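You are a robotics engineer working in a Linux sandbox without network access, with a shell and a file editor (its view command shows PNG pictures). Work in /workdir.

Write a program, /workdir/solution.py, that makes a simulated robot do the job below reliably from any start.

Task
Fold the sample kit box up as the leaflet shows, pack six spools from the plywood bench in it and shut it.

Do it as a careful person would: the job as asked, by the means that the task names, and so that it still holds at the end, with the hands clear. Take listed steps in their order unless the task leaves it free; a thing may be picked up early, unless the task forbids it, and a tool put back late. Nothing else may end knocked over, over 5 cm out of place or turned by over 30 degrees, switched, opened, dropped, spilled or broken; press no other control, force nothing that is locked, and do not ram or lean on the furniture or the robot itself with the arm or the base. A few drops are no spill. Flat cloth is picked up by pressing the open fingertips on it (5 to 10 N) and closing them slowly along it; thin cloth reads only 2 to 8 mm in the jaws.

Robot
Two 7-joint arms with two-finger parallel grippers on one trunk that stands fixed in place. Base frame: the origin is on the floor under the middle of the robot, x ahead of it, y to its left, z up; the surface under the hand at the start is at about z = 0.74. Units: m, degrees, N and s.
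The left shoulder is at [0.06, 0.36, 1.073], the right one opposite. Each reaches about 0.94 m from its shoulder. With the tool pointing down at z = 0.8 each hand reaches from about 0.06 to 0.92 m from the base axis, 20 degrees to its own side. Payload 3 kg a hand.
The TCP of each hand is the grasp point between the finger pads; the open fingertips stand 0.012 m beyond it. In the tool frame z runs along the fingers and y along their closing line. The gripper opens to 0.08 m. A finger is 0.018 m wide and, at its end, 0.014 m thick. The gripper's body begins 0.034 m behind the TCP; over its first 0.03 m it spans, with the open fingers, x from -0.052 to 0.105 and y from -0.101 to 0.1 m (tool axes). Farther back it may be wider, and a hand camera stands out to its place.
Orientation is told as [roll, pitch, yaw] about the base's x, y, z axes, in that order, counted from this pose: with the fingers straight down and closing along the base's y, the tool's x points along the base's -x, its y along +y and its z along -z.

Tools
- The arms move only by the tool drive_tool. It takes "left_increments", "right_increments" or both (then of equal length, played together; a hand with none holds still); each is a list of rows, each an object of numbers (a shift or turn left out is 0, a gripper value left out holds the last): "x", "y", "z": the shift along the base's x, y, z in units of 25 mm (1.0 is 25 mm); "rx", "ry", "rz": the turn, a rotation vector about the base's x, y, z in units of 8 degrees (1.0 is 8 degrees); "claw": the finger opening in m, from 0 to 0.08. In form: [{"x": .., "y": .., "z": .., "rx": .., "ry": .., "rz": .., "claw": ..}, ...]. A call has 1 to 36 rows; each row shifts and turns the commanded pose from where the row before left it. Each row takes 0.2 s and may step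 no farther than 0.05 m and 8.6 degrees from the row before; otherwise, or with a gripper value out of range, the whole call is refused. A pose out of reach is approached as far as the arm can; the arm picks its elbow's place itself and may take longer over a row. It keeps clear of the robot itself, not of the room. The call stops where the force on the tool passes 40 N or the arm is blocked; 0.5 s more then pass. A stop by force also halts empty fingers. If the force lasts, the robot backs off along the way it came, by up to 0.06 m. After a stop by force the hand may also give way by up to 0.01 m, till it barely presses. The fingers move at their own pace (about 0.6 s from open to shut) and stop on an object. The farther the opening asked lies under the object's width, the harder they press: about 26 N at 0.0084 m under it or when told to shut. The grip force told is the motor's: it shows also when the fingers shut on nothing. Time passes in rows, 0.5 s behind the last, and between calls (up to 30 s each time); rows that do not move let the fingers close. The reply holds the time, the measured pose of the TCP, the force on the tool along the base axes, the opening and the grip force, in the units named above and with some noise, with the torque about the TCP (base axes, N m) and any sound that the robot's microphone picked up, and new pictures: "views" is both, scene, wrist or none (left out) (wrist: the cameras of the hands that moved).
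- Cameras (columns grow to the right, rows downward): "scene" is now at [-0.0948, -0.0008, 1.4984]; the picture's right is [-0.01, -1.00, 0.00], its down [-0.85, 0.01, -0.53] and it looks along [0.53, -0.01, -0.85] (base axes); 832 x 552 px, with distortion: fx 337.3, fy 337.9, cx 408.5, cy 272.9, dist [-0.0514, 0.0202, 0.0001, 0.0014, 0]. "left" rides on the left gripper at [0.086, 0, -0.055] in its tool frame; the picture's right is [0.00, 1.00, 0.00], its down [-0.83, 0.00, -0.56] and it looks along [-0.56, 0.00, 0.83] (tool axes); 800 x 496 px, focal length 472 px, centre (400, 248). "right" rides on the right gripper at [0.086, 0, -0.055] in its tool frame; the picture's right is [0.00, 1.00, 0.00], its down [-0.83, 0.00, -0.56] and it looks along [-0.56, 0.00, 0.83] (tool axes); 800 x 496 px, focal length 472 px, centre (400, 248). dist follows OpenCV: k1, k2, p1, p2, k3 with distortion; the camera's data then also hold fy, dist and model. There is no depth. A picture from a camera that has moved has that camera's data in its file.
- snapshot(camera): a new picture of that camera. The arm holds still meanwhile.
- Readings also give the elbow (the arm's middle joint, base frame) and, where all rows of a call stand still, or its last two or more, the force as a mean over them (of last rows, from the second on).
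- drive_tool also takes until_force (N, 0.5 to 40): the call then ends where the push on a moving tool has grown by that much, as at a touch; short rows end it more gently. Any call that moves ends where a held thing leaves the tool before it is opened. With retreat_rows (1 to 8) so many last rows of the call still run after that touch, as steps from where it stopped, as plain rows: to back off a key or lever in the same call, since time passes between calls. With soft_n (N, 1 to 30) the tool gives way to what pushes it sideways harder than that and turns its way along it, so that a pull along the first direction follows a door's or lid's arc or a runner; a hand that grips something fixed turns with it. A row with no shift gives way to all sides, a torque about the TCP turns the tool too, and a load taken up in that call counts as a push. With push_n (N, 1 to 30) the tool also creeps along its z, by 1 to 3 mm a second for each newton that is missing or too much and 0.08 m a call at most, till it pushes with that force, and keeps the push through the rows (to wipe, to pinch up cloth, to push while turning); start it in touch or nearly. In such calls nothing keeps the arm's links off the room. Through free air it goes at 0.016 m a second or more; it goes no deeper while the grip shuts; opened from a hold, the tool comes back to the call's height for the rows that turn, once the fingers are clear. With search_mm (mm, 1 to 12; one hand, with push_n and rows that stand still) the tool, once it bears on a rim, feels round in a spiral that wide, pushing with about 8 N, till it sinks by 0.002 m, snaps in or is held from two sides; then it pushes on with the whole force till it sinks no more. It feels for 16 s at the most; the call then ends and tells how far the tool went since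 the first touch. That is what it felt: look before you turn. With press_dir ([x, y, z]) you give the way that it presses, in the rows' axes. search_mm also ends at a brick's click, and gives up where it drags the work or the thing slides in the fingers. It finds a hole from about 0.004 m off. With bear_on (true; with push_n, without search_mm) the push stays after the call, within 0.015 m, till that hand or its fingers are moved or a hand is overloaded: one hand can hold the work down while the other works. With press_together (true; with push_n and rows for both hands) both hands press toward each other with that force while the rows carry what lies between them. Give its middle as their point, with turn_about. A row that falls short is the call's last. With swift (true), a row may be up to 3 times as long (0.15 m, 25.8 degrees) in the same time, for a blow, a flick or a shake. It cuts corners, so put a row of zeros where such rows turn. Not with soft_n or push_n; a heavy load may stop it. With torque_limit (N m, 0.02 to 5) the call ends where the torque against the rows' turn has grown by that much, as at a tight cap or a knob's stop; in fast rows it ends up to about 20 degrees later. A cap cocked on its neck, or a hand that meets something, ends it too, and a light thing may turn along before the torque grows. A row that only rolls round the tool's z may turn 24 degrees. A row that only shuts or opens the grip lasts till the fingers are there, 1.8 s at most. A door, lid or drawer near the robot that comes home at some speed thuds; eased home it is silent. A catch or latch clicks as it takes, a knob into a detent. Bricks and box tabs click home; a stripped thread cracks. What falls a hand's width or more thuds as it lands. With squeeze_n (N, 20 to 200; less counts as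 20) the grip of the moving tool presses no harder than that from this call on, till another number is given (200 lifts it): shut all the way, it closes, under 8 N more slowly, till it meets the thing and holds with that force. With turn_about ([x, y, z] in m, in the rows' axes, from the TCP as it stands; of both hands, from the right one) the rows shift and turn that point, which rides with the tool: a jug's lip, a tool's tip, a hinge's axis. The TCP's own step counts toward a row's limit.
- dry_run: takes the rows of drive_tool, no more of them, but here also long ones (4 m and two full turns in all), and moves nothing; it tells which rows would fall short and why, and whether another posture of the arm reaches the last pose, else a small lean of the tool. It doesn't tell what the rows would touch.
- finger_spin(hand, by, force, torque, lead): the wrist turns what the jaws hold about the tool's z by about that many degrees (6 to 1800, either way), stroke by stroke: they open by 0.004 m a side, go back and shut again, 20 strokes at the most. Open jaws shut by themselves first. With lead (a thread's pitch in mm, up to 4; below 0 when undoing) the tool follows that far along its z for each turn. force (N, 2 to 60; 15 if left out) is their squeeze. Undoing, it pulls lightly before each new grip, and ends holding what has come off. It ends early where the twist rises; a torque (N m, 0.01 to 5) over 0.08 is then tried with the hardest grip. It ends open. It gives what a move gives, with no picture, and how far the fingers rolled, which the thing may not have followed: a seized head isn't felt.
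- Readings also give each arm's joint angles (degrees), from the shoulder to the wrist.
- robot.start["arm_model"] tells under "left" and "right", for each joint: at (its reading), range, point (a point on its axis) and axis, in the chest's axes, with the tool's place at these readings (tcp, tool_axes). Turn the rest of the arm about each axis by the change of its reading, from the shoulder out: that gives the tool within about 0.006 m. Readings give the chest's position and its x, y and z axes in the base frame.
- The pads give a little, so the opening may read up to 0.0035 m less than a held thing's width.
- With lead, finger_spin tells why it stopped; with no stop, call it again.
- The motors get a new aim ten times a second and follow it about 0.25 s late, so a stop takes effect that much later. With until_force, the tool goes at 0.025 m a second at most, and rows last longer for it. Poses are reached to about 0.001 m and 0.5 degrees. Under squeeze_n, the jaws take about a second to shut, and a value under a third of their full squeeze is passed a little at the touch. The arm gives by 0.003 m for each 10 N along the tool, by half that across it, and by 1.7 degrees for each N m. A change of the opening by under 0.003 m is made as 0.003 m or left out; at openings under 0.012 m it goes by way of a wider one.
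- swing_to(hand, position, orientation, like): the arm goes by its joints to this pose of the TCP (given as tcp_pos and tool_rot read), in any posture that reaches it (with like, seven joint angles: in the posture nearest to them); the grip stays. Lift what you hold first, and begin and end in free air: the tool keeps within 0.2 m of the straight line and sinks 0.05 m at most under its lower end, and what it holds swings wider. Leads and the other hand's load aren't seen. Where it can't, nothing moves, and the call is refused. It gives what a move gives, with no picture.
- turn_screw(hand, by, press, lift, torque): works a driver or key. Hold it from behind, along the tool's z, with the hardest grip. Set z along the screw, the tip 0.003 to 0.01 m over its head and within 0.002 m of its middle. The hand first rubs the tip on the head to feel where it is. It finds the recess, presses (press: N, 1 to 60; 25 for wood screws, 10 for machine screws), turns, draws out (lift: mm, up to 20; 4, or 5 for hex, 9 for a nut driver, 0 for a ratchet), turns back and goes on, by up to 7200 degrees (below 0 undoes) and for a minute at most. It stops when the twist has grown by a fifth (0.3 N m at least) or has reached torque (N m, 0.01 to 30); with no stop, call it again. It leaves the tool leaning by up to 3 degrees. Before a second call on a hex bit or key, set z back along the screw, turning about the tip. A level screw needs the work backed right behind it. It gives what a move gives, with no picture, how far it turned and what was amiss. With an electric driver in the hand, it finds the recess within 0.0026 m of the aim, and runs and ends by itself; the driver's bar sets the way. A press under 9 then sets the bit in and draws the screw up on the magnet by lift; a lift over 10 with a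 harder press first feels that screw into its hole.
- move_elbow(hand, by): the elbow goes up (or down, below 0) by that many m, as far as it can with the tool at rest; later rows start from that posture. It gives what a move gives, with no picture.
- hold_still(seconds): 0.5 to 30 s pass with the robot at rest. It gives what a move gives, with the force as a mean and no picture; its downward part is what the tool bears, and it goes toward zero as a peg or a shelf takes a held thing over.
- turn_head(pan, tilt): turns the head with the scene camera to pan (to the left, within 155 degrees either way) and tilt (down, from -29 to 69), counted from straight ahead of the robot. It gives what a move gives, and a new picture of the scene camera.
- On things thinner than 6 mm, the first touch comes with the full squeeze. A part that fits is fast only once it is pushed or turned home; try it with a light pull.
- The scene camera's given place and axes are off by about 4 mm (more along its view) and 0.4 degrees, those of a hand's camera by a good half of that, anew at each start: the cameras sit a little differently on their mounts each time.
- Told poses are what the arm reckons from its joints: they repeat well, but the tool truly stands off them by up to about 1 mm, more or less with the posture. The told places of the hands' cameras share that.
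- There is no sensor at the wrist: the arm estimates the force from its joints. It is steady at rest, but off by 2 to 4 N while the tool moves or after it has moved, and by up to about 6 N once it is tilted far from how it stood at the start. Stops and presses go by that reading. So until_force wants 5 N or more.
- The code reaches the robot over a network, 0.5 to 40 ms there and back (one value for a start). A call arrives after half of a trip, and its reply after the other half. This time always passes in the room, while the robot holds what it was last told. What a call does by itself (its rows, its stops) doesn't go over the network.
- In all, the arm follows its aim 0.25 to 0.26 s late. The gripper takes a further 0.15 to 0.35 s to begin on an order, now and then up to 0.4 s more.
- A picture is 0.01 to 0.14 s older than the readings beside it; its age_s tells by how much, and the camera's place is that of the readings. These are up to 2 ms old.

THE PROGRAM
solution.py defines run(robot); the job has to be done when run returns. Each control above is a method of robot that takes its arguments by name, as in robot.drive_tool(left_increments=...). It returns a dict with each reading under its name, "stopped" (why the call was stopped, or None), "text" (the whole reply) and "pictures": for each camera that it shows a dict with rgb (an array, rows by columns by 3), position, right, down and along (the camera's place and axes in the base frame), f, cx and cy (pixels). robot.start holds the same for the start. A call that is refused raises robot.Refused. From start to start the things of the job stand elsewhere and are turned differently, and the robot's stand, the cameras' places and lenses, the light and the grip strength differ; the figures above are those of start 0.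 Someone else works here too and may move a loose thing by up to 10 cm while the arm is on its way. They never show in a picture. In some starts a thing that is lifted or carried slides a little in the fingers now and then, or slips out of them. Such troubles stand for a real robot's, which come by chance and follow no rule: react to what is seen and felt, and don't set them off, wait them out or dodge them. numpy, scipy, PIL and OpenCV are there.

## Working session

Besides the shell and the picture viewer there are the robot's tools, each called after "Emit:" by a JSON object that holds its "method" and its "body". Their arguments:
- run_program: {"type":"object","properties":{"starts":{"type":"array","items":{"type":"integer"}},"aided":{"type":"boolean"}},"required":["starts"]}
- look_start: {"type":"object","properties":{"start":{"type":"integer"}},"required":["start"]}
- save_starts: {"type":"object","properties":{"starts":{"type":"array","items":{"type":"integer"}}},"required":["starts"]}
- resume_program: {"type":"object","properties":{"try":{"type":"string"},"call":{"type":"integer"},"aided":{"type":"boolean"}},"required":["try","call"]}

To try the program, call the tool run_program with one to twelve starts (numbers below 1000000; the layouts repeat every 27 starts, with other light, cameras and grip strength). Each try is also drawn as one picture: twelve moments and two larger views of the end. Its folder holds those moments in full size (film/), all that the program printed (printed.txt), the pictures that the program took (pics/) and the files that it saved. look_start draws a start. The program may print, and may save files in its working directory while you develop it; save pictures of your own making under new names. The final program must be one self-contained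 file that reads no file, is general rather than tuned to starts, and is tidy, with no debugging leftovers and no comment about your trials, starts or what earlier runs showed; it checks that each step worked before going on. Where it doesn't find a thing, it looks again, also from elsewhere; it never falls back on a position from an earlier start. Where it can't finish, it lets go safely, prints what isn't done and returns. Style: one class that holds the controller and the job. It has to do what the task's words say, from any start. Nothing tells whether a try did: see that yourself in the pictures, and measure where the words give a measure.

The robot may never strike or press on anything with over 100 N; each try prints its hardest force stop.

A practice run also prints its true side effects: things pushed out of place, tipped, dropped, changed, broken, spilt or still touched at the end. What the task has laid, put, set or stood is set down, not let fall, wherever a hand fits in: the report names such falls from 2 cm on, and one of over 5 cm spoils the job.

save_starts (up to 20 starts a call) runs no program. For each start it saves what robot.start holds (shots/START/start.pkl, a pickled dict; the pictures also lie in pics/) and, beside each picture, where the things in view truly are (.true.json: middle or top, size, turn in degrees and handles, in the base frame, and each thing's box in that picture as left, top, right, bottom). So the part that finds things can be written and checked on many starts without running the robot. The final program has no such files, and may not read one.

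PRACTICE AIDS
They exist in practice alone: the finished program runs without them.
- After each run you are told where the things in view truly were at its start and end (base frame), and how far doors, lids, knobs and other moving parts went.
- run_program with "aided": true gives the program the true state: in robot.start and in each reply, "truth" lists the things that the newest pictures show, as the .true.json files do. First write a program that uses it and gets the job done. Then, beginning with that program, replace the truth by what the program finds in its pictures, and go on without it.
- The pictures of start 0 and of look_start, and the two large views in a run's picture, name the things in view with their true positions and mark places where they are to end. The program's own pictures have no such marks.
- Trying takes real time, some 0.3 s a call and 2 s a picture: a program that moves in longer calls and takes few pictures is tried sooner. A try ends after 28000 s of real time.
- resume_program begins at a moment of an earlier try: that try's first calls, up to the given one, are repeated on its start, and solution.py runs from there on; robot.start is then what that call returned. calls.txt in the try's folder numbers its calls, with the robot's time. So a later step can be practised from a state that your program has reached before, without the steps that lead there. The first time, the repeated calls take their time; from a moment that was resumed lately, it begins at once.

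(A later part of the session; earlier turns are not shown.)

Emit:
{"method": "run_program", "body": {"starts": [54,56,57,58,59,33,61,63,64,65,66,82], "aided": true}}

```text
start 54: the program ran to its end; ended at 1007 s after 558 calls; force stops 2, the hardest at 40 N; side effects: none; picture: runs/058_start54/film.png
truly, at the start (base frame, m): sample kit box middle [0.395, -0.022, 0.741], turned -84.0 degrees; spool middle [0.489, 0.175, 0.752], turned -54.0 degrees; sample kit box inside top [0.397, -0.022, 0.743], turned -84.0 degrees; spool middle [0.514, -0.206, 0.752], turned 40.0 degrees; spool middle [0.347, -0.218, 0.752], turned -11.0 degrees; spool middle [0.319, 0.225, 0.752], turned -96.0 degrees; spool middle [0.241, 0.185, 0.752], turned -72.0 degrees; spool middle [0.353, -0.297, 0.752], turned 38.0 degrees; sample kit box right back ear middle [0.499, -0.128, 0.741], turned to 0.0 degrees (shut 90.0, open 0.0); sample kit box right side middle [0.407, -0.137, 0.741], turned to 0.0 degrees (shut 90.0, open 0.0); sample kit box right lid wing middle [0.589, -0.109, 0.741], turned to 0.0 degrees (shut 90.0, open 0.0); sample kit box left lid wing middle [0.568, 0.102, 0.741], turned to 0.0 degrees (shut 90.0, open 0.0); sample kit box back wall middle [0.488, -0.013, 0.741], turned to -0.0 degrees (shut 90.0, open 0.0); box leaflet middle [0.785, -0.007, 0.873], turned -90.0 degrees; sample kit box left back ear middle [0.476, 0.102, 0.741], turned to 0.0 degrees (shut 90.0, open 0.0); sample kit box right front ear middle [0.312, -0.147, 0.741], turned to -0.0 degrees (shut 90.0, open 0.0)
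truly, at the end (base frame, m): sample kit box middle [0.376, -0.022, 0.741], turned -79.0 degrees; sample kit box inside top [0.377, -0.022, 0.743], turned -79.0 degrees; sample kit box right side middle [0.393, -0.114, 0.763], turned to 89.7 degrees (shut 90.0, open 0.0); sample kit box left back ear middle [0.43, 0.059, 0.763], turned to 89.3 degrees (shut 90.0, open 0.0); sample kit box right lid wing middle [0.397, -0.108, 0.765], turned to 93.4 degrees (shut 90.0, open 0.0); sample kit box left lid wing middle [0.364, 0.065, 0.765], turned to 95.3 degrees (shut 90.0, open 0.0); sample kit box left side middle [0.358, 0.07, 0.763], turned to 89.7 degrees (shut 90.0, open 0.0); sample kit box back wall middle [0.447, -0.008, 0.763], turned to 87.3 degrees (shut 90.0, open 0.0); sample kit box lid middle [0.382, -0.021, 0.781], turned to 95.5 degrees (shut 90.0, open 0.0); sample kit box wall top middle [0.308, -0.035, 0.785], turned to 87.8 degrees (shut 90.0, open 0.0); sample kit box inner wall middle [0.312, -0.034, 0.764], turned to 91.3 degrees (shut 90.0, open 0.0); sample kit box lid flap middle [0.316, -0.033, 0.761], turned to 84.0 degrees (shut 90.0, open 0.0); sample kit box front wall middle [0.305, -0.036, 0.763], turned to 89.3 degrees (shut 90.0, open 0.0); box leaflet middle [0.788, -0.005, 0.873], turned -90.0 degrees
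truly, parts that move: sample kit box right back ear turns from 90 (shut) to 0 (open) degrees: 0 at the start, -42.8 to 149.5 on the way, 86 at the end; sample kit box right side turns from 90 (shut) to 0 (open) degrees: 0 at the start, 0 to 150 on the way, 89.7 at the end; sample kit box right lid wing turns from 90 (shut) to 0 (open) degrees: 0 at the start, 0 to 172 on the way, 93.4 at the end; sample kit box left lid wing turns from 90 (shut) to 0 (open) degrees: 0 at the start, 0 to 163.3 on the way, 95.3 at the end; sample kit box back wall turns from 90 (shut) to 0 (open) degrees: -0 at the start, -0.2 to 90.6 on the way, 87.3 at the end; sample kit box left back ear turns from 90 (shut) to 0 (open) degrees: 0 at the start, -32.3 to 149.5 on the way, 89.3 at the end; sample kit box right front ear turns from 90 (shut) to 0 (open) degrees: -0 at the start, -42.9 to 149.5 on the way, 89.5 at the end; sample kit box left side turns from 90 (shut) to 0 (open) degrees: 0 at the start, 0 to 147.5 on the way, 89.7 at the end
While carrying a spool: stopped in row 5 (left hand): the held thing left the tool; the commanded pose is now the measured one
packing spool 2: the spool has slipped out of the grip
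packing spool 4: the spool is not in the grip
Not done: shutting the lid, and all that follows it.
end call 558 t1007 cpu104

start 56: the program ran to its end; ended at 837 s after 442 calls; force stops 0; side effects: none; picture: runs/058_start56/film.png
truly, at the start (base frame, m): sample kit box middle [0.486, -0.128, 0.741], turned -74.0 degrees; spool middle [0.405, 0.046, 0.752], turned -55.0 degrees; sample kit box inside top [0.488, -0.128, 0.743], turned -74.0 degrees; spool middle [0.599, -0.39, 0.752], turned 5.0 degrees; spool middle [0.465, -0.332, 0.752], turned 2.0 degrees; spool middle [0.395, -0.403, 0.752], turned -10.0 degrees; spool middle [0.484, 0.163, 0.752], turned -40.0 degrees; spool middle [0.57, 0.106, 0.752], turned -58.0 degrees; sample kit box right side middle [0.519, -0.239, 0.741], turned to 0.0 degrees (shut 90.0, open 0.0); sample kit box right front ear middle [0.427, -0.266, 0.741], turned to -0.0 degrees (shut 90.0, open 0.0); sample kit box right back ear middle [0.608, -0.213, 0.741], turned to 0.0 degrees (shut 90.0, open 0.0); sample kit box left back ear middle [0.543, 0.008, 0.741], turned to 0.0 degrees (shut 90.0, open 0.0); sample kit box left lid wing middle [0.633, 0.025, 0.741], turned to 0.0 degrees (shut 90.0, open 0.0); sample kit box left side middle [0.454, -0.017, 0.741], turned to 0.0 degrees (shut 90.0, open 0.0); sample kit box back wall middle [0.576, -0.102, 0.741], turned to -0.0 degrees (shut 90.0, open 0.0); sample kit box front wall middle [0.397, -0.155, 0.741], turned to -0.0 degrees (shut 90.0, open 0.0)
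truly, at the end (base frame, m): sample kit box middle [0.487, -0.131, 0.741], turned -73.0 degrees; sample kit box inside top [0.489, -0.13, 0.743], turned -73.0 degrees; sample kit box right side middle [0.515, -0.221, 0.763], turned to 89.6 degrees (shut 90.0, open 0.0); sample kit box left side middle [0.459, -0.041, 0.763], turned to 89.6 degrees (shut 90.0, open 0.0); sample kit box left lid wing middle [0.465, -0.045, 0.765], turned to 93.2 degrees (shut 90.0, open 0.0); sample kit box right lid wing middle [0.517, -0.213, 0.765], turned to 97.0 degrees (shut 90.0, open 0.0); sample kit box left back ear middle [0.531, -0.044, 0.763], turned to 89.4 degrees (shut 90.0, open 0.0); sample kit box wall top middle [0.422, -0.152, 0.785], turned to 79.7 degrees (shut 90.0, open 0.0); sample kit box lid middle [0.493, -0.129, 0.781], turned to 94.6 degrees (shut 90.0, open 0.0); sample kit box inner wall middle [0.425, -0.15, 0.765], turned to 99.2 degrees (shut 90.0, open 0.0); sample kit box front wall middle [0.418, -0.153, 0.763], turned to 89.4 degrees (shut 90.0, open 0.0); sample kit box back wall middle [0.556, -0.109, 0.763], turned to 88.3 degrees (shut 90.0, open 0.0); sample kit box lid flap middle [0.429, -0.149, 0.761], turned to 85.3 degrees (shut 90.0, open 0.0)
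truly, parts that move: sample kit box right side turns from 90 (shut) to 0 (open) degrees: 0 at the start, 0 to 145.9 on the way, 89.6 at the end; sample kit box right front ear turns from 90 (shut) to 0 (open) degrees: -0 at the start, -27.6 to 149.7 on the way, 89.5 at the end; sample kit box right back ear turns from 90 (shut) to 0 (open) degrees: 0 at the start, -12.4 to 149.3 on the way, 86.3 at the end; sample kit box left back ear turns from 90 (shut) to 0 (open) degrees: 0 at the start, -12.4 to 149.7 on the way, 89.4 at the end; sample kit box left lid wing turns from 90 (shut) to 0 (open) degrees: 0 at the start, 0 to 162.1 on the way, 93.2 at the end; sample kit box left side turns from 90 (shut) to 0 (open) degrees: 0 at the start, 0 to 146 on the way, 89.6 at the end; sample kit box back wall turns from 90 (shut) to 0 (open) degrees: -0 at the start, -1 to 90.6 on the way, 88.3 at the end; sample kit box front wall turns from 90 (shut) to 0 (open) degrees: -0 at the start, -0 to 91 on the way, 89.4 at the end
rolling the front in: the inner wall's tabs did not click home
The box is folded, packed and shut.
end call 442 t837 cpu83

start 57: the program ran to its end; ended at 819 s after 448 calls; force stops 2, the hardest at 40 N; side effects: none; picture: runs/058_start57/film.png
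truly, at the start (base frame, m): sample kit box middle [0.493, 0.03, 0.741], turned -88.0 degrees; spool middle [0.438, 0.31, 0.752], turned -47.0 degrees; sample kit box inside top [0.495, 0.03, 0.743], turned -88.0 degrees; spool middle [0.433, -0.166, 0.752], turned 22.0 degrees; spool middle [0.597, -0.162, 0.752], turned 8.0 degrees; spool middle [0.33, 0.235, 0.752], turned -87.0 degrees; spool middle [0.337, -0.141, 0.752], turned -29.0 degrees; spool middle [0.519, 0.374, 0.752], turned -91.0 degrees; sample kit box left back ear middle [0.583, 0.147, 0.741], turned to 0.0 degrees (shut 90.0, open 0.0); sample kit box right back ear middle [0.589, -0.083, 0.741], turned to 0.0 degrees (shut 90.0, open 0.0); sample kit box left side middle [0.49, 0.145, 0.741], turned to 0.0 degrees (shut 90.0, open 0.0); sample kit box right side middle [0.496, -0.086, 0.741], turned to 0.0 degrees (shut 90.0, open 0.0); sample kit box left lid wing middle [0.674, 0.14, 0.741], turned to 0.0 degrees (shut 90.0, open 0.0); sample kit box right lid wing middle [0.68, -0.071, 0.741], turned to 0.0 degrees (shut 90.0, open 0.0); sample kit box right front ear middle [0.401, -0.088, 0.741], turned to -0.0 degrees (shut 90.0, open 0.0); sample kit box left front ear middle [0.395, 0.142, 0.741], turned to -0.0 degrees (shut 90.0, open 0.0)
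truly, at the end (base frame, m): sample kit box middle [0.495, 0.026, 0.741], turned -86.0 degrees; sample kit box inside top [0.496, 0.027, 0.743], turned -86.0 degrees; sample kit box left side middle [0.488, 0.12, 0.763], turned to 89.6 degrees (shut 90.0, open 0.0); sample kit box left lid wing middle [0.493, 0.115, 0.765], turned to 94.4 degrees (shut 90.0, open 0.0); sample kit box right side middle [0.502, -0.067, 0.763], turned to 89.6 degrees (shut 90.0, open 0.0); sample kit box right lid wing middle [0.506, -0.061, 0.765], turned to 96.6 degrees (shut 90.0, open 0.0); sample kit box lid middle [0.502, 0.027, 0.782], turned to 95.2 degrees (shut 90.0, open 0.0); sample kit box wall top middle [0.426, 0.021, 0.785], turned to 86.8 degrees (shut 90.0, open 0.0); sample kit box back wall middle [0.567, 0.032, 0.763], turned to 87.3 degrees (shut 90.0, open 0.0); sample kit box inner wall middle [0.43, 0.022, 0.764], turned to 92.2 degrees (shut 90.0, open 0.0); sample kit box lid flap middle [0.435, 0.022, 0.762], turned to 84.3 degrees (shut 90.0, open 0.0); sample kit box front wall middle [0.423, 0.021, 0.763], turned to 89.3 degrees (shut 90.0, open 0.0)
truly, parts that move: sample kit box left back ear turns from 90 (shut) to 0 (open) degrees: 0 at the start, -16.1 to 149.9 on the way, 89.4 at the end; sample kit box right back ear turns from 90 (shut) to 0 (open) degrees: 0 at the start, -14.8 to 149.8 on the way, 86.6 at the end; sample kit box left side turns from 90 (shut) to 0 (open) degrees: 0 at the start, 0 to 148.1 on the way, 89.6 at the end; sample kit box right side turns from 90 (shut) to 0 (open) degrees: 0 at the start, 0 to 147.5 on the way, 89.6 at the end; sample kit box left lid wing turns from 90 (shut) to 0 (open) degrees: 0 at the start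, -0.2 to 172 on the way, 94.4 at the end; sample kit box right lid wing turns from 90 (shut) to 0 (open) degrees: 0 at the start, 0 to 165.4 on the way, 96.6 at the end; sample kit box right front ear turns from 90 (shut) to 0 (open) degrees: -0 at the start, -32.1 to 149.5 on the way, 89.5 at the end; sample kit box left front ear turns from 90 (shut) to 0 (open) degrees: -0 at the start, -34.7 to 149.7 on the way, 89.5 at the end
shutting the lid: stopped in row 4 (left hand): the force on the tool passed its limit at 40 N 
The box is folded, packed and shut.
end call 448 t819 cpu78

start 58: the program ran to its end; ended at 797 s after 429 calls; force stops 2, the hardest at 40 N; side effects: none; picture: runs/058_start58/film.png
truly, at the start (base frame, m): sample kit box middle [0.399, -0.04, 0.741], turned -86.0 degrees; spool middle [0.512, 0.244, 0.752], turned -30.0 degrees; sample kit box inside top [0.401, -0.04, 0.743], turned -86.0 degrees; spool middle [0.46, 0.159, 0.752], turned -42.0 degrees; spool middle [0.263, -0.266, 0.752], turned -1.0 degrees; spool middle [0.289, 0.189, 0.752], turned -67.0 degrees; spool middle [0.325, -0.345, 0.752], turned -8.0 degrees; spool middle [0.396, -0.277, 0.752], turned 7.0 degrees; sample kit box right lid wing middle [0.59, -0.133, 0.741], turned to 0.0 degrees (shut 90.0, open 0.0); sample kit box right back ear middle [0.5, -0.149, 0.741], turned to 0.0 degrees (shut 90.0, open 0.0); sample kit box left lid wing middle [0.576, 0.078, 0.741], turned to 0.0 degrees (shut 90.0, open 0.0); sample kit box left back ear middle [0.484, 0.082, 0.741], turned to 0.0 degrees (shut 90.0, open 0.0); sample kit box right side middle [0.407, -0.155, 0.741], turned to 0.0 degrees (shut 90.0, open 0.0); box leaflet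 middle [0.782, -0.044, 0.873], turned -90.0 degrees; sample kit box left side middle [0.392, 0.076, 0.741], turned to 0.0 degrees (shut 90.0, open 0.0); sample kit box lid middle [0.58, -0.028, 0.741], turned to 0.0 degrees (shut 90.0, open 0.0)
truly, at the end (base frame, m): sample kit box middle [0.401, -0.039, 0.741], turned -87.0 degrees; sample kit box inside top [0.402, -0.039, 0.743], turned -87.0 degrees; sample kit box right side middle [0.405, -0.133, 0.763], turned to 89.6 degrees (shut 90.0, open 0.0); sample kit box right lid wing middle [0.41, -0.127, 0.765], turned to 95.8 degrees (shut 90.0, open 0.0); sample kit box left side middle [0.396, 0.055, 0.763], turned to 89.6 degrees (shut 90.0, open 0.0); sample kit box left lid wing middle [0.401, 0.048, 0.765], turned to 97.3 degrees (shut 90.0, open 0.0); sample kit box left back ear middle [0.466, 0.033, 0.763], turned to 89.4 degrees (shut 90.0, open 0.0); sample kit box lid middle [0.407, -0.039, 0.782], turned to 94.9 degrees (shut 90.0, open 0.0); sample kit box back wall middle [0.473, -0.036, 0.763], turned to 87.6 degrees (shut 90.0, open 0.0); sample kit box wall top middle [0.332, -0.043, 0.785], turned to 88.5 degrees (shut 90.0, open 0.0); sample kit box lid flap middle [0.34, -0.042, 0.761], turned to 84.7 degrees (shut 90.0, open 0.0); sample kit box inner wall middle [0.336, -0.042, 0.764], turned to 90.5 degrees (shut 90.0, open 0.0); sample kit box front wall middle [0.329, -0.043, 0.763], turned to 89.3 degrees (shut 90.0, open 0.0); box leaflet middle [0.79, -0.042, 0.873], turned -89.0 degrees
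truly, parts that move: sample kit box right lid wing turns from 90 (shut) to 0 (open) degrees: 0 at the start, 0 to 164.3 on the way, 95.8 at the end; sample kit box right back ear turns from 90 (shut) to 0 (open) degrees: 0 at the start, -30.6 to 149.6 on the way, 86.3 at the end; sample kit box left lid wing turns from 90 (shut) to 0 (open) degrees: 0 at the start, 0 to 166.2 on the way, 97.3 at the end; sample kit box left back ear turns from 90 (shut) to 0 (open) degrees: 0 at the start, -42 to 149.5 on the way, 89.4 at the end; sample kit box right side turns from 90 (shut) to 0 (open) degrees: 0 at the start, 0 to 147.2 on the way, 89.6 at the end; sample kit box left side turns from 90 (shut) to 0 (open) degrees: 0 at the start, 0 to 149.8 on the way, 89.6 at the end; sample kit box lid turns from 90 (shut) to 0 (open) degrees: 0 at the start, -1.7 to 94.9 on the way, 94.9 at the end; sample kit box right front ear turns from 90 (shut) to 0 (open) degrees: -0 at the start, -30.6 to 149.7 on the way, 89.5 at the end
The box is folded, packed and shut.
end call 429 t797 cpu82

start 59: the program ran to its end; ended at 770 s after 414 calls; force stops 1, the hardest at 40 N; side effects: none; picture: runs/058_start59/film.png
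truly, at the start (base frame, m): sample kit box middle [0.418, 0.0, 0.741], turned -70.0 degrees; spool middle [0.502, -0.192, 0.752], turned 44.0 degrees; sample kit box inside top [0.42, 0.0, 0.743], turned -70.0 degrees; spool middle [0.331, -0.187, 0.752], turned 3.0 degrees; spool middle [0.509, 0.251, 0.752], turned -78.0 degrees; spool middle [0.419, 0.307, 0.752], turned -28.0 degrees; spool middle [0.409, -0.194, 0.752], turned 4.0 degrees; spool middle [0.349, 0.224, 0.752], turned -112.0 degrees; sample kit box left back ear middle [0.466, 0.14, 0.741], turned to 0.0 degrees (shut 90.0, open 0.0); sample kit box left lid wing middle [0.556, 0.162, 0.741], turned to 0.0 degrees (shut 90.0, open 0.0); sample kit box left side middle [0.379, 0.108, 0.741], turned to 0.0 degrees (shut 90.0, open 0.0); sample kit box back wall middle [0.506, 0.031, 0.741], turned to -0.0 degrees (shut 90.0, open 0.0); sample kit box lid middle [0.589, 0.061, 0.741], turned to 0.0 degrees (shut 90.0, open 0.0); sample kit box right side middle [0.458, -0.109, 0.741], turned to 0.0 degrees (shut 90.0, open 0.0); sample kit box right back ear middle [0.545, -0.077, 0.741], turned to 0.0 degrees (shut 90.0, open 0.0); sample kit box lid flap middle [0.668, 0.09, 0.741], turned to 0.0 degrees (shut 90.0, open 0.0)
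truly, at the end (base frame, m): sample kit box middle [0.414, -0.003, 0.741], turned -68.0 degrees; sample kit box inside top [0.415, -0.002, 0.743], turned -68.0 degrees; sample kit box left back ear middle [0.451, 0.088, 0.763], turned to 89.4 degrees (shut 90.0, open 0.0); sample kit box right side middle [0.449, -0.09, 0.763], turned to 89.6 degrees (shut 90.0, open 0.0); sample kit box right lid wing middle [0.452, -0.083, 0.765], turned to 93.8 degrees (shut 90.0, open 0.0); sample kit box left lid wing middle [0.385, 0.081, 0.765], turned to 92.1 degrees (shut 90.0, open 0.0); sample kit box left side middle [0.378, 0.084, 0.763], turned to 89.6 degrees (shut 90.0, open 0.0); sample kit box back wall middle [0.481, 0.025, 0.763], turned to 87.2 degrees (shut 90.0, open 0.0); sample kit box wall top middle [0.35, -0.029, 0.785], turned to 86.3 degrees (shut 90.0, open 0.0); sample kit box lid middle [0.42, 0.0, 0.782], turned to 95.2 degrees (shut 90.0, open 0.0); sample kit box inner wall middle [0.354, -0.027, 0.764], turned to 92.8 degrees (shut 90.0, open 0.0); sample kit box front wall middle [0.347, -0.03, 0.763], turned to 89.3 degrees (shut 90.0, open 0.0); sample kit box lid flap middle [0.358, -0.026, 0.762], turned to 84.3 degrees (shut 90.0, open 0.0)
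truly, parts that move: sample kit box left back ear turns from 90 (shut) to 0 (open) degrees: 0 at the start, -12.8 to 150.4 on the way, 89.4 at the end; sample kit box left lid wing turns from 90 (shut) to 0 (open) degrees: 0 at the start, -0.1 to 161.8 on the way, 92.1 at the end; sample kit box left side turns from 90 (shut) to 0 (open) degrees: 0 at the start, 0 to 146.4 on the way, 89.6 at the end; sample kit box back wall turns from 90 (shut) to 0 (open) degrees: -0 at the start, -0.8 to 90.6 on the way, 87.2 at the end; sample kit box lid turns from 90 (shut) to 0 (open) degrees: 0 at the start, -0.3 to 95.2 on the way, 95.2 at the end; sample kit box right side turns from 90 (shut) to 0 (open) degrees: 0 at the start, 0 to 147.1 on the way, 89.6 at the end; sample kit box right back ear turns from 90 (shut) to 0 (open) degrees: 0 at the start, -13.8 to 149.2 on the way, 89.3 at the end; sample kit box lid flap turns from 90 (shut) to 0 (open) degrees: 0 at the start, 0 to 115.4 on the way, 84.3 at the end
The box is folded, packed and shut.
end call 414 t770 cpu78

start 33: the program ran to its end; ended at 871 s after 482 calls; force stops 11, the hardest at 40 N; side effects: none; picture: runs/058_start33/film.png
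truly, at the start (base frame, m): sample kit box middle [0.375, 0.012, 0.741], turned -75.0 degrees; spool middle [0.268, 0.187, 0.752], turned -70.0 degrees; sample kit box inside top [0.376, 0.012, 0.743], turned -75.0 degrees; spool middle [0.361, 0.208, 0.752], turned -94.0 degrees; spool middle [0.519, -0.243, 0.752], turned 64.0 degrees; spool middle [0.441, -0.331, 0.752], turned 44.0 degrees; spool middle [0.443, 0.193, 0.752], turned -44.0 degrees; spool middle [0.265, -0.224, 0.752], turned -49.0 degrees; sample kit box left lid wing middle [0.525, 0.161, 0.741], turned to 0.0 degrees (shut 90.0, open 0.0); sample kit box right side middle [0.405, -0.1, 0.741], turned to 0.0 degrees (shut 90.0, open 0.0); sample kit box right back ear middle [0.494, -0.076, 0.741], turned to 0.0 degrees (shut 90.0, open 0.0); sample kit box left back ear middle [0.435, 0.147, 0.741], turned to 0.0 degrees (shut 90.0, open 0.0); sample kit box lid middle [0.55, 0.058, 0.741], turned to 0.0 degrees (shut 90.0, open 0.0); sample kit box lid flap middle [0.631, 0.08, 0.741], turned to 0.0 degrees (shut 90.0, open 0.0); sample kit box back wall middle [0.465, 0.036, 0.741], turned to -0.0 degrees (shut 90.0, open 0.0); sample kit box right front ear middle [0.312, -0.124, 0.741], turned to -0.0 degrees (shut 90.0, open 0.0)
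truly, at the end (base frame, m): sample kit box middle [0.378, -0.009, 0.741], turned -71.0 degrees; sample kit box inside top [0.379, -0.008, 0.743], turned -71.0 degrees; sample kit box left back ear middle [0.42, 0.079, 0.763], turned to 89.3 degrees (shut 90.0, open 0.0); sample kit box right side middle [0.408, -0.098, 0.763], turned to 89.5 degrees (shut 90.0, open 0.0); sample kit box right lid wing middle [0.41, -0.09, 0.766], turned to 97.3 degrees (shut 90.0, open 0.0); sample kit box left lid wing middle [0.354, 0.076, 0.766], turned to 96.1 degrees (shut 90.0, open 0.0); sample kit box left side middle [0.347, 0.08, 0.763], turned to 89.5 degrees (shut 90.0, open 0.0); sample kit box back wall middle [0.446, 0.015, 0.763], turned to 87.2 degrees (shut 90.0, open 0.0); sample kit box lid middle [0.384, -0.007, 0.782], turned to 94.6 degrees (shut 90.0, open 0.0); sample kit box wall top middle [0.313, -0.031, 0.785], turned to 88.6 degrees (shut 90.0, open 0.0); sample kit box lid flap middle [0.321, -0.028, 0.763], turned to 84.9 degrees (shut 90.0, open 0.0); sample kit box inner wall middle [0.316, -0.03, 0.764], turned to 90.5 degrees (shut 90.0, open 0.0); sample kit box front wall middle [0.309, -0.032, 0.763], turned to 89.3 degrees (shut 90.0, open 0.0); box leaflet middle [0.789, -0.03, 0.873], turned -90.0 degrees
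truly, parts that move: sample kit box left lid wing turns from 90 (shut) to 0 (open) degrees: 0 at the start, -0.2 to 167.3 on the way, 96.1 at the end; sample kit box right side turns from 90 (shut) to 0 (open) degrees: 0 at the start, 0 to 146.5 on the way, 89.5 at the end; sample kit box right back ear turns from 90 (shut) to 0 (open) degrees: 0 at the start, -27.9 to 149.8 on the way, 89.3 at the end; sample kit box left back ear turns from 90 (shut) to 0 (open) degrees: 0 at the start, -42.9 to 149.1 on the way, 89.3 at the end; sample kit box lid turns from 90 (shut) to 0 (open) degrees: 0 at the start, -0.4 to 94.6 on the way, 94.6 at the end; sample kit box lid flap turns from 90 (shut) to 0 (open) degrees: 0 at the start, 0 to 110.8 on the way, 84.9 at the end; sample kit box back wall turns from 90 (shut) to 0 (open) degrees: -0 at the start, -0.8 to 90.6 on the way, 87.2 at the end; sample kit box right front ear turns from 90 (shut) to 0 (open) degrees: -0 at the start, -27.9 to 150.3 on the way, 89.5 at the end
rolling the front in: stopped in row 6 (right hand): the force on the tool passed its limit at 40 N 
packing spool 6: no spool was seen that a hand has room to take
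The box is folded, packed and shut.
end call 482 t871 cpu103

start 61: the program ran to its end; ended at 484 s after 242 calls; force stops 0; side effects: none; picture: runs/058_start61/film.png
truly, at the start (base frame, m): sample kit box middle [0.576, 0.013, 0.741], turned -85.0 degrees; spool middle [0.598, -0.302, 0.752], turned 30.0 degrees; sample kit box inside top [0.578, 0.013, 0.743], turned -85.0 degrees; spool middle [0.505, -0.229, 0.752], turned -19.0 degrees; spool middle [0.631, -0.2, 0.752], turned 38.0 degrees; spool middle [0.501, 0.255, 0.752], turned -96.0 degrees; spool middle [0.667, 0.229, 0.752], turned -35.0 degrees; spool middle [0.643, 0.309, 0.752], turned -46.0 degrees; sample kit box left back ear middle [0.659, 0.135, 0.741], turned to 0.0 degrees (shut 90.0, open 0.0); sample kit box left side middle [0.566, 0.128, 0.741], turned to 0.0 degrees (shut 90.0, open 0.0); sample kit box left lid wing middle [0.751, 0.133, 0.741], turned to 0.0 degrees (shut 90.0, open 0.0); sample kit box left front ear middle [0.471, 0.12, 0.741], turned to -0.0 degrees (shut 90.0, open 0.0); sample kit box back wall middle [0.669, 0.02, 0.741], turned to -0.0 degrees (shut 90.0, open 0.0); sample kit box lid middle [0.757, 0.027, 0.741], turned to 0.0 degrees (shut 90.0, open 0.0); sample kit box right side middle [0.585, -0.103, 0.741], turned to 0.0 degrees (shut 90.0, open 0.0); sample kit box right front ear middle [0.49, -0.11, 0.741], turned to -0.0 degrees (shut 90.0, open 0.0)
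truly, at the end (base frame, m): sample kit box middle [0.588, 0.022, 0.741], turned -84.0 degrees; spool middle [0.598, -0.302, 0.752], turned 30.0 degrees; sample kit box inside top [0.59, 0.022, 0.743], turned -84.0 degrees; spool middle [0.505, -0.229, 0.752], turned -19.0 degrees; spool middle [0.631, -0.2, 0.752], turned 38.0 degrees; spool middle [0.501, 0.255, 0.752], turned -96.0 degrees; spool middle [0.667, 0.229, 0.752], turned -35.0 degrees; spool middle [0.643, 0.309, 0.752], turned -46.0 degrees; sample kit box left side middle [0.578, 0.116, 0.763], turned to 87.1 degrees (shut 90.0, open 0.0); sample kit box right side middle [0.598, -0.073, 0.763], turned to 87.5 degrees (shut 90.0, open 0.0); sample kit box left back ear middle [0.651, 0.099, 0.764], turned to 84.5 degrees (shut 90.0, open 0.0); sample kit box right front ear middle [0.526, -0.053, 0.764], turned to 86.5 degrees (shut 90.0, open 0.0); sample kit box left front ear middle [0.512, 0.082, 0.764], turned to 86.3 degrees (shut 90.0, open 0.0); sample kit box right back ear middle [0.665, -0.041, 0.764], turned to 85.6 degrees (shut 90.0, open 0.0); sample kit box left lid wing middle [0.76, 0.146, 0.742], turned to 0.4 degrees (shut 90.0, open 0.0); sample kit box inner wall middle [0.502, 0.013, 0.787], turned to 71.0 degrees (shut 90.0, open 0.0)
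truly, parts that move: sample kit box left back ear turns from 90 (shut) to 0 (open) degrees: 0 at the start, -12.4 to 150.7 on the way, 84.5 at the end; sample kit box left side turns from 90 (shut) to 0 (open) degrees: 0 at the start, 0 to 146.2 on the way, 87.1 at the end; sample kit box left lid wing turns from 90 (shut) to 0 (open) degrees: 0 at the start, 0 to 0.5 on the way, 0.4 at the end; sample kit box left front ear turns from 90 (shut) to 0 (open) degrees: -0 at the start, -27.9 to 149.8 on the way, 86.3 at the end; sample kit box back wall turns from 90 (shut) to 0 (open) degrees: -0 at the start, -0.8 to 0.3 on the way, 0.1 at the end; sample kit box lid turns from 90 (shut) to 0 (open) degrees: 0 at the start, -0.2 to 0.7 on the way, -0.2 at the end; sample kit box right side turns from 90 (shut) to 0 (open) degrees: 0 at the start, 0 to 146.5 on the way, 87.5 at the end; sample kit box right front ear turns from 90 (shut) to 0 (open) degrees: -0 at the start, -27.9 to 149.9 on the way, 86.5 at the end
rolling the front in: the inner wall's tabs did not click home
rolling the front in: the inner wall's tabs did not click home
rolling the front in: the inner wall's tabs did not click home
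rolling the front in: the inner wall's tabs did not click home
Not done: rolling the front in, and all that follows it.
end call 242 t483 cpu34

start 63: the program ran to its end; ended at 823 s after 441 calls; force stops 0; side effects: none; picture: runs/058_start63/film.png
truly, at the start (base frame, m): sample kit box middle [0.446, -0.106, 0.741], turned -87.0 degrees; spool middle [0.459, -0.312, 0.752], turned 70.0 degrees; sample kit box inside top [0.448, -0.105, 0.743], turned -87.0 degrees; spool middle [0.385, 0.148, 0.752], turned -99.0 degrees; spool middle [0.352, -0.283, 0.752], turned -38.0 degrees; spool middle [0.339, -0.371, 0.752], turned 16.0 degrees; spool middle [0.309, 0.127, 0.752], turned -68.0 degrees; spool middle [0.507, 0.129, 0.752], turned -32.0 degrees; sample kit box left back ear middle [0.533, 0.014, 0.741], turned to 0.0 degrees (shut 90.0, open 0.0); sample kit box left lid wing middle [0.624, 0.009, 0.741], turned to 0.0 degrees (shut 90.0, open 0.0); sample kit box left side middle [0.44, 0.01, 0.741], turned to 0.0 degrees (shut 90.0, open 0.0); sample kit box right side middle [0.452, -0.221, 0.741], turned to 0.0 degrees (shut 90.0, open 0.0); sample kit box right back ear middle [0.544, -0.216, 0.741], turned to 0.0 degrees (shut 90.0, open 0.0); sample kit box back wall middle [0.539, -0.101, 0.741], turned to -0.0 degrees (shut 90.0, open 0.0); sample kit box left front ear middle [0.345, 0.005, 0.741], turned to -0.0 degrees (shut 90.0, open 0.0); sample kit box right front ear middle [0.356, -0.226, 0.741], turned to -0.0 degrees (shut 90.0, open 0.0)
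truly, at the end (base frame, m): sample kit box middle [0.441, -0.118, 0.741], turned -85.0 degrees; sample kit box inside top [0.443, -0.118, 0.743], turned -85.0 degrees; sample kit box right side middle [0.449, -0.211, 0.763], turned to 90.6 degrees (shut 90.0, open 0.0); sample kit box right lid wing middle [0.453, -0.205, 0.765], turned to 93.7 degrees (shut 90.0, open 0.0); sample kit box left side middle [0.433, -0.024, 0.763], turned to 89.6 degrees (shut 90.0, open 0.0); sample kit box left lid wing middle [0.438, -0.029, 0.765], turned to 91.9 degrees (shut 90.0, open 0.0); sample kit box lid middle [0.448, -0.117, 0.781], turned to 95.4 degrees (shut 90.0, open 0.0); sample kit box wall top middle [0.373, -0.124, 0.785], turned to 87.5 degrees (shut 90.0, open 0.0); sample kit box back wall middle [0.513, -0.111, 0.763], turned to 87.2 degrees (shut 90.0, open 0.0); sample kit box inner wall middle [0.376, -0.123, 0.764], turned to 91.5 degrees (shut 90.0, open 0.0); sample kit box lid flap middle [0.381, -0.123, 0.761], turned to 84.2 degrees (shut 90.0, open 0.0); sample kit box front wall middle [0.369, -0.124, 0.763], turned to 89.3 degrees (shut 90.0, open 0.0); box leaflet middle [0.833, -0.073, 0.873], turned -90.0 degrees
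truly, parts that move: sample kit box left back ear turns from 90 (shut) to 0 (open) degrees: 0 at the start, -12.9 to 149.9 on the way, 89.4 at the end; sample kit box left lid wing turns from 90 (shut) to 0 (open) degrees: 0 at the start, 0 to 158.9 on the way, 91.9 at the end; sample kit box left side turns from 90 (shut) to 0 (open) degrees: 0 at the start, 0 to 146.4 on the way, 89.6 at the end; sample kit box right side turns from 90 (shut) to 0 (open) degrees: 0 at the start, 0 to 151.1 on the way, 90.6 at the end; sample kit box right back ear turns from 90 (shut) to 0 (open) degrees: 0 at the start, -46.7 to 149.4 on the way, 86.9 at the end; sample kit box back wall turns from 90 (shut) to 0 (open) degrees: -0 at the start, -0.5 to 90.6 on the way, 87.2 at the end; sample kit box left front ear turns from 90 (shut) to 0 (open) degrees: -0 at the start, -27.9 to 149.7 on the way, 89.5 at the end; sample kit box right front ear turns from 90 (shut) to 0 (open) degrees: -0 at the start, -46.8 to 149.8 on the way, 89.6 at the end
The box is folded, packed and shut.
end call 441 t822 cpu81

start 64: the program ran to its end; ended at 867 s after 484 calls; force stops 0; side effects: none; picture: runs/058_start64/film.png
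truly, at the start (base frame, m): sample kit box middle [0.421, -0.043, 0.741], turned -98.0 degrees; spool middle [0.414, -0.298, 0.752], turned 62.0 degrees; sample kit box inside top [0.423, -0.043, 0.743], turned -98.0 degrees; spool middle [0.343, 0.151, 0.752], turned -67.0 degrees; spool middle [0.285, -0.249, 0.752], turned -32.0 degrees; spool middle [0.453, 0.137, 0.752], turned -75.0 degrees; spool middle [0.348, -0.398, 0.752], turned 5.0 degrees; spool middle [0.44, 0.22, 0.752], turned -93.0 degrees; sample kit box right back ear middle [0.496, -0.171, 0.741], turned to 0.0 degrees (shut 90.0, open 0.0); sample kit box right side middle [0.404, -0.157, 0.741], turned to 0.0 degrees (shut 90.0, open 0.0); sample kit box left back ear middle [0.53, 0.058, 0.741], turned to 0.0 degrees (shut 90.0, open 0.0); sample kit box right lid wing middle [0.588, -0.174, 0.741], turned to 0.0 degrees (shut 90.0, open 0.0); sample kit box right front ear middle [0.31, -0.143, 0.741], turned to -0.0 degrees (shut 90.0, open 0.0); sample kit box left lid wing middle [0.619, 0.035, 0.741], turned to 0.0 degrees (shut 90.0, open 0.0); sample kit box left side middle [0.438, 0.072, 0.741], turned to 0.0 degrees (shut 90.0, open 0.0); sample kit box back wall middle [0.514, -0.056, 0.741], turned to -0.0 degrees (shut 90.0, open 0.0)
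truly, at the end (base frame, m): sample kit box middle [0.423, -0.047, 0.741], turned -93.0 degrees; spool middle [0.455, -0.001, 0.755], turned -77.0 degrees; sample kit box inside top [0.424, -0.047, 0.743], turned -93.0 degrees; spool middle [0.401, 0.003, 0.755], turned -69.0 degrees; spool middle [0.396, -0.101, 0.755], turned -34.0 degrees; spool middle [0.45, -0.102, 0.755], turned 61.0 degrees; spool middle [0.451, -0.051, 0.755], turned -95.0 degrees; spool middle [0.398, -0.048, 0.755], turned 4.0 degrees; sample kit box right lid wing middle [0.508, -0.139, 0.844], turned to 98.1 degrees (shut 90.0, open 0.0); sample kit box left lid wing middle [0.517, 0.037, 0.844], turned to 92.3 degrees (shut 90.0, open 0.0); sample kit box lid flap middle [0.52, -0.052, 0.917], turned to 55.8 degrees (shut 90.0, open 0.0); sample kit box left side middle [0.428, 0.047, 0.763], turned to 89.1 degrees (shut 90.0, open 0.0); sample kit box right side middle [0.418, -0.141, 0.763], turned to 89.5 degrees (shut 90.0, open 0.0); sample kit box right back ear middle [0.489, -0.12, 0.763], turned to 86.5 degrees (shut 90.0, open 0.0); sample kit box left back ear middle [0.496, 0.02, 0.763], turned to 86.1 degrees (shut 90.0, open 0.0); sample kit box lid middle [0.528, -0.052, 0.84], turned to 36.5 degrees (shut 90.0, open 0.0)
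truly, parts that move: sample kit box right back ear turns from 90 (shut) to 0 (open) degrees: 0 at the start, -17.9 to 149.7 on the way, 86.5 at the end; sample kit box right side turns from 90 (shut) to 0 (open) degrees: 0 at the start, 0 to 148.9 on the way, 89.5 at the end; sample kit box left back ear turns from 90 (shut) to 0 (open) degrees: 0 at the start, -33.2 to 149.3 on the way, 86.1 at the end; sample kit box right lid wing turns from 90 (shut) to 0 (open) degrees: 0 at the start, 0 to 167.6 on the way, 98.1 at the end; sample kit box right front ear turns from 90 (shut) to 0 (open) degrees: -0 at the start, -38 to 149.9 on the way, 89.5 at the end; sample kit box left lid wing turns from 90 (shut) to 0 (open) degrees: 0 at the start, 0 to 161.6 on the way, 92.3 at the end; sample kit box left side turns from 90 (shut) to 0 (open) degrees: 0 at the start, 0 to 147.7 on the way, 89.1 at the end; sample kit box back wall turns from 90 (shut) to 0 (open) degrees: -0 at the start, -0.9 to 90.6 on the way, 48.8 at the end
shutting the lid: the pictures do not show the box as it should be
shutting the lid: the pictures do not show the box as it should be
shutting the lid: the pictures do not show the box as it should be
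shutting the lid: the pictures do not show the box as it should be
Not done: shutting the lid, and all that follows it.
end call 484 t867 cpu88

start 65: the program ran to its end; ended at 993 s after 533 calls; force stops 0; side effects: none; picture: runs/058_start65/film.png
truly, at the start (base frame, m): sample kit box middle [0.38, -0.089, 0.741], turned -79.0 degrees; spool middle [0.323, -0.329, 0.752], turned -16.0 degrees; sample kit box inside top [0.381, -0.088, 0.743], turned -79.0 degrees; spool middle [0.505, 0.114, 0.752], turned -91.0 degrees; spool middle [0.409, 0.124, 0.752], turned -16.0 degrees; spool middle [0.415, -0.452, 0.752], turned 4.0 degrees; spool middle [0.282, 0.12, 0.752], turned -99.0 degrees; spool middle [0.479, -0.369, 0.752], turned 42.0 degrees; sample kit box left back ear middle [0.448, 0.042, 0.741], turned to 0.0 degrees (shut 90.0, open 0.0); sample kit box left lid wing middle [0.54, 0.05, 0.741], turned to 0.0 degrees (shut 90.0, open 0.0); sample kit box left side middle [0.357, 0.025, 0.741], turned to 0.0 degrees (shut 90.0, open 0.0); sample kit box back wall middle [0.471, -0.071, 0.741], turned to -0.0 degrees (shut 90.0, open 0.0); sample kit box lid middle [0.557, -0.054, 0.741], turned to 0.0 degrees (shut 90.0, open 0.0); sample kit box lid flap middle [0.639, -0.038, 0.741], turned to 0.0 degrees (shut 90.0, open 0.0); sample kit box left front ear middle [0.264, 0.006, 0.741], turned to -0.0 degrees (shut 90.0, open 0.0); sample kit box right lid wing middle [0.58, -0.157, 0.741], turned to 0.0 degrees (shut 90.0, open 0.0)
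truly, at the end (base frame, m): sample kit box middle [0.388, -0.099, 0.741], turned -80.0 degrees; sample kit box inside top [0.39, -0.098, 0.743], turned -80.0 degrees; sample kit box right side middle [0.404, -0.191, 0.763], turned to 90.2 degrees (shut 90.0, open 0.0); sample kit box right lid wing middle [0.408, -0.185, 0.765], turned to 94.0 degrees (shut 90.0, open 0.0); sample kit box left back ear middle [0.444, -0.018, 0.763], turned to 89.3 degrees (shut 90.0, open 0.0); sample kit box left lid wing middle [0.378, -0.011, 0.765], turned to 94.8 degrees (shut 90.0, open 0.0); sample kit box left side middle [0.372, -0.006, 0.763], turned to 89.6 degrees (shut 90.0, open 0.0); sample kit box back wall middle [0.46, -0.086, 0.763], turned to 87.3 degrees (shut 90.0, open 0.0); sample kit box lid middle [0.395, -0.097, 0.781], turned to 95.3 degrees (shut 90.0, open 0.0); sample kit box wall top middle [0.32, -0.11, 0.785], turned to 90.3 degrees (shut 90.0, open 0.0); sample kit box inner wall middle [0.324, -0.11, 0.763], turned to 88.8 degrees (shut 90.0, open 0.0); sample kit box lid flap middle [0.329, -0.109, 0.761], turned to 84.2 degrees (shut 90.0, open 0.0); sample kit box front wall middle [0.317, -0.111, 0.763], turned to 89.3 degrees (shut 90.0, open 0.0); box leaflet middle [0.784, -0.102, 0.873], turned -90.0 degrees
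truly, parts that move: sample kit box left back ear turns from 90 (shut) to 0 (open) degrees: 0 at the start, -12.7 to 150 on the way, 89.3 at the end; sample kit box left lid wing turns from 90 (shut) to 0 (open) degrees: 0 at the start, 0 to 162.3 on the way, 94.8 at the end; sample kit box left side turns from 90 (shut) to 0 (open) degrees: 0 at the start, 0 to 146.4 on the way, 89.6 at the end; sample kit box back wall turns from 90 (shut) to 0 (open) degrees: -0 at the start, -0.9 to 90.6 on the way, 87.3 at the end; sample kit box lid turns from 90 (shut) to 0 (open) degrees: 0 at the start, -0.3 to 95.3 on the way, 95.3 at the end; sample kit box lid flap turns from 90 (shut) to 0 (open) degrees: 0 at the start, 0 to 113.6 on the way, 84.2 at the end; sample kit box left front ear turns from 90 (shut) to 0 (open) degrees: -0 at the start, -27.9 to 150 on the way, 89.5 at the end; sample kit box right lid wing turns from 90 (shut) to 0 (open) degrees: 0 at the start, 0 to 160.9 on the way, 94 at the end
While carrying a spool: stopped in row 4 (right hand): the held thing left the tool; the commanded pose is now the measured one
packing spool 4: the spool has slipped out of the grip
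While carrying a spool: stopped in row 4 (left hand): the held thing left the tool; the commanded pose is now the measured one
packing spool 4: the spool has slipped out of the grip
While carrying a spool: stopped in row 11 (right hand): the held thing left the tool; the commanded pose is now the measured one
packing spool 5: the spool has slipped out of the grip
shutting the lid: the pictures do not show the box as it should be
The box is folded, packed and shut.
end call 533 t992 cpu120

start 66: the program ran to its end; ended at 913 s after 496 calls; force stops 0; side effects: none; picture: runs/058_start66/film.png
truly, at the start (base frame, m): sample kit box middle [0.428, -0.055, 0.741], turned -103.0 degrees; spool middle [0.351, -0.272, 0.752], turned -44.0 degrees; sample kit box inside top [0.429, -0.055, 0.743], turned -103.0 degrees; spool middle [0.476, 0.142, 0.752], turned -7.0 degrees; spool middle [0.315, 0.191, 0.752], turned -100.0 degrees; spool middle [0.385, 0.12, 0.752], turned -107.0 degrees; spool middle [0.544, -0.298, 0.752], turned 9.0 degrees; spool middle [0.496, -0.373, 0.752], turned 3.0 degrees; sample kit box right back ear middle [0.493, -0.188, 0.741], turned to 0.0 degrees (shut 90.0, open 0.0); sample kit box right side middle [0.402, -0.168, 0.741], turned to 0.0 degrees (shut 90.0, open 0.0); sample kit box right lid wing middle [0.584, -0.198, 0.741], turned to 0.0 degrees (shut 90.0, open 0.0); sample kit box left back ear middle [0.543, 0.038, 0.741], turned to 0.0 degrees (shut 90.0, open 0.0); sample kit box left lid wing middle [0.63, 0.008, 0.741], turned to 0.0 degrees (shut 90.0, open 0.0); sample kit box back wall middle [0.519, -0.075, 0.741], turned to -0.0 degrees (shut 90.0, open 0.0); sample kit box left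 side middle [0.453, 0.058, 0.741], turned to 0.0 degrees (shut 90.0, open 0.0); sample kit box right front ear middle [0.309, -0.146, 0.741], turned to -0.0 degrees (shut 90.0, open 0.0)
truly, at the end (base frame, m): sample kit box middle [0.421, -0.053, 0.741], turned -103.0 degrees; spool middle [0.407, 0.002, 0.755], turned -107.0 degrees; sample kit box inside top [0.422, -0.053, 0.743], turned -103.0 degrees; spool middle [0.462, -0.008, 0.755], turned -8.0 degrees; spool middle [0.382, -0.099, 0.755], turned -44.0 degrees; spool middle [0.435, -0.108, 0.755], turned 8.0 degrees; spool middle [0.396, -0.048, 0.755], turned -101.0 degrees; spool middle [0.446, -0.06, 0.755], turned 2.0 degrees; sample kit box right lid wing middle [0.489, -0.159, 0.844], turned to 94.1 degrees (shut 90.0, open 0.0); sample kit box left lid wing middle [0.529, 0.014, 0.844], turned to 91.3 degrees (shut 90.0, open 0.0); sample kit box lid flap middle [0.518, -0.075, 0.917], turned to 53.9 degrees (shut 90.0, open 0.0); sample kit box lid middle [0.524, -0.076, 0.84], turned to 36.1 degrees (shut 90.0, open 0.0); sample kit box left side middle [0.442, 0.039, 0.763], turned to 89.3 degrees (shut 90.0, open 0.0); sample kit box right back ear middle [0.473, -0.136, 0.763], turned to 86.4 degrees (shut 90.0, open 0.0); sample kit box right side middle [0.399, -0.144, 0.763], turned to 89.5 degrees (shut 90.0, open 0.0); sample kit box left back ear middle [0.504, 0.0, 0.763], turned to 86.3 degrees (shut 90.0, open 0.0)
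truly, parts that move: sample kit box right back ear turns from 90 (shut) to 0 (open) degrees: 0 at the start, -21 to 149.2 on the way, 86.4 at the end; sample kit box right side turns from 90 (shut) to 0 (open) degrees: 0 at the start, 0 to 150.4 on the way, 89.5 at the end; sample kit box right lid wing turns from 90 (shut) to 0 (open) degrees: 0 at the start, 0 to 162.9 on the way, 94.1 at the end; sample kit box left back ear turns from 90 (shut) to 0 (open) degrees: 0 at the start, -28.2 to 149.4 on the way, 86.3 at the end; sample kit box left lid wing turns from 90 (shut) to 0 (open) degrees: 0 at the start, 0 to 171.9 on the way, 91.3 at the end; sample kit box back wall turns from 90 (shut) to 0 (open) degrees: -0 at the start, -0.5 to 90.6 on the way, 48.4 at the end; sample kit box left side turns from 90 (shut) to 0 (open) degrees: 0 at the start, 0 to 146.6 on the way, 89.3 at the end; sample kit box right front ear turns from 90 (shut) to 0 (open) degrees: -0 at the start, -44.2 to 149.5 on the way, 89.5 at the end
shutting the lid: the pictures do not show the box as it should be
shutting the lid: the pictures do not show the box as it should be
shutting the lid: the pictures do not show the box as it should be
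shutting the lid: the pictures do not show the box as it should be
Not done: shutting the lid, and all that follows it.
end call 496 t913 cpu84

start 82: the program ran to its end; ended at 759 s after 426 calls; force stops 0; side effects: none; picture: runs/058_start82/film.png
truly, at the start (base frame, m): sample kit box middle [0.498, 0.046, 0.741], turned -83.0 degrees; spool middle [0.398, 0.243, 0.752], turned -67.0 degrees; sample kit box inside top [0.499, 0.047, 0.743], turned -83.0 degrees; spool middle [0.402, -0.183, 0.752], turned 2.0 degrees; spool middle [0.659, 0.255, 0.752], turned -61.0 degrees; spool middle [0.699, -0.166, 0.752], turned 63.0 degrees; spool middle [0.486, -0.29, 0.752], turned -14.0 degrees; spool middle [0.577, 0.323, 0.752], turned -65.0 degrees; sample kit box left side middle [0.484, 0.161, 0.741], turned to 0.0 degrees (shut 90.0, open 0.0); sample kit box left back ear middle [0.576, 0.172, 0.741], turned to 0.0 degrees (shut 90.0, open 0.0); sample kit box left front ear middle [0.389, 0.15, 0.741], turned to -0.0 degrees (shut 90.0, open 0.0); sample kit box left lid wing middle [0.668, 0.173, 0.741], turned to 0.0 degrees (shut 90.0, open 0.0); sample kit box back wall middle [0.59, 0.057, 0.741], turned to -0.0 degrees (shut 90.0, open 0.0); sample kit box front wall middle [0.405, 0.035, 0.741], turned to -0.0 degrees (shut 90.0, open 0.0); sample kit box right back ear middle [0.603, -0.057, 0.741], turned to 0.0 degrees (shut 90.0, open 0.0); sample kit box lid middle [0.678, 0.068, 0.741], turned to -0.0 degrees (shut 90.0, open 0.0)
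truly, at the end (base frame, m): sample kit box middle [0.496, 0.048, 0.741], turned -81.0 degrees; sample kit box inside top [0.498, 0.048, 0.743], turned -81.0 degrees; sample kit box right side middle [0.512, -0.045, 0.763], turned to 89.6 degrees (shut 90.0, open 0.0); sample kit box left side middle [0.481, 0.14, 0.763], turned to 90.2 degrees (shut 90.0, open 0.0); sample kit box left lid wing middle [0.487, 0.135, 0.765], turned to 95.6 degrees (shut 90.0, open 0.0); sample kit box right lid wing middle [0.516, -0.038, 0.765], turned to 96.6 degrees (shut 90.0, open 0.0); sample kit box wall top middle [0.429, 0.036, 0.785], turned to 87.2 degrees (shut 90.0, open 0.0); sample kit box lid middle [0.503, 0.049, 0.782], turned to 95.2 degrees (shut 90.0, open 0.0); sample kit box inner wall middle [0.433, 0.037, 0.764], turned to 91.8 degrees (shut 90.0, open 0.0); sample kit box back wall middle [0.568, 0.06, 0.763], turned to 87.3 degrees (shut 90.0, open 0.0); sample kit box front wall middle [0.426, 0.036, 0.763], turned to 89.3 degrees (shut 90.0, open 0.0); sample kit box lid flap middle [0.437, 0.038, 0.762], turned to 84.3 degrees (shut 90.0, open 0.0)
truly, parts that move: sample kit box left side turns from 90 (shut) to 0 (open) degrees: 0 at the start, 0 to 150.6 on the way, 90.2 at the end; sample kit box left back ear turns from 90 (shut) to 0 (open) degrees: 0 at the start, -21.6 to 149.9 on the way, 90 at the end; sample kit box left front ear turns from 90 (shut) to 0 (open) degrees: -0 at the start, -44.9 to 149.9 on the way, 89.5 at the end; sample kit box left lid wing turns from 90 (shut) to 0 (open) degrees: 0 at the start, -0.3 to 164.5 on the way, 95.6 at the end; sample kit box back wall turns from 90 (shut) to 0 (open) degrees: -0 at the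 start, -0.8 to 90.6 on the way, 87.3 at the end; sample kit box front wall turns from 90 (shut) to 0 (open) degrees: -0 at the start, -0 to 91 on the way, 89.3 at the end; sample kit box right back ear turns from 90 (shut) to 0 (open) degrees: 0 at the start, -12.8 to 149.8 on the way, 86.3 at the end; sample kit box lid turns from 90 (shut) to 0 (open) degrees: -0 at the start, -0.2 to 95.2 on the way, 95.2 at the end
The box is folded, packed and shut.
end call 426 t759 cpu78
```

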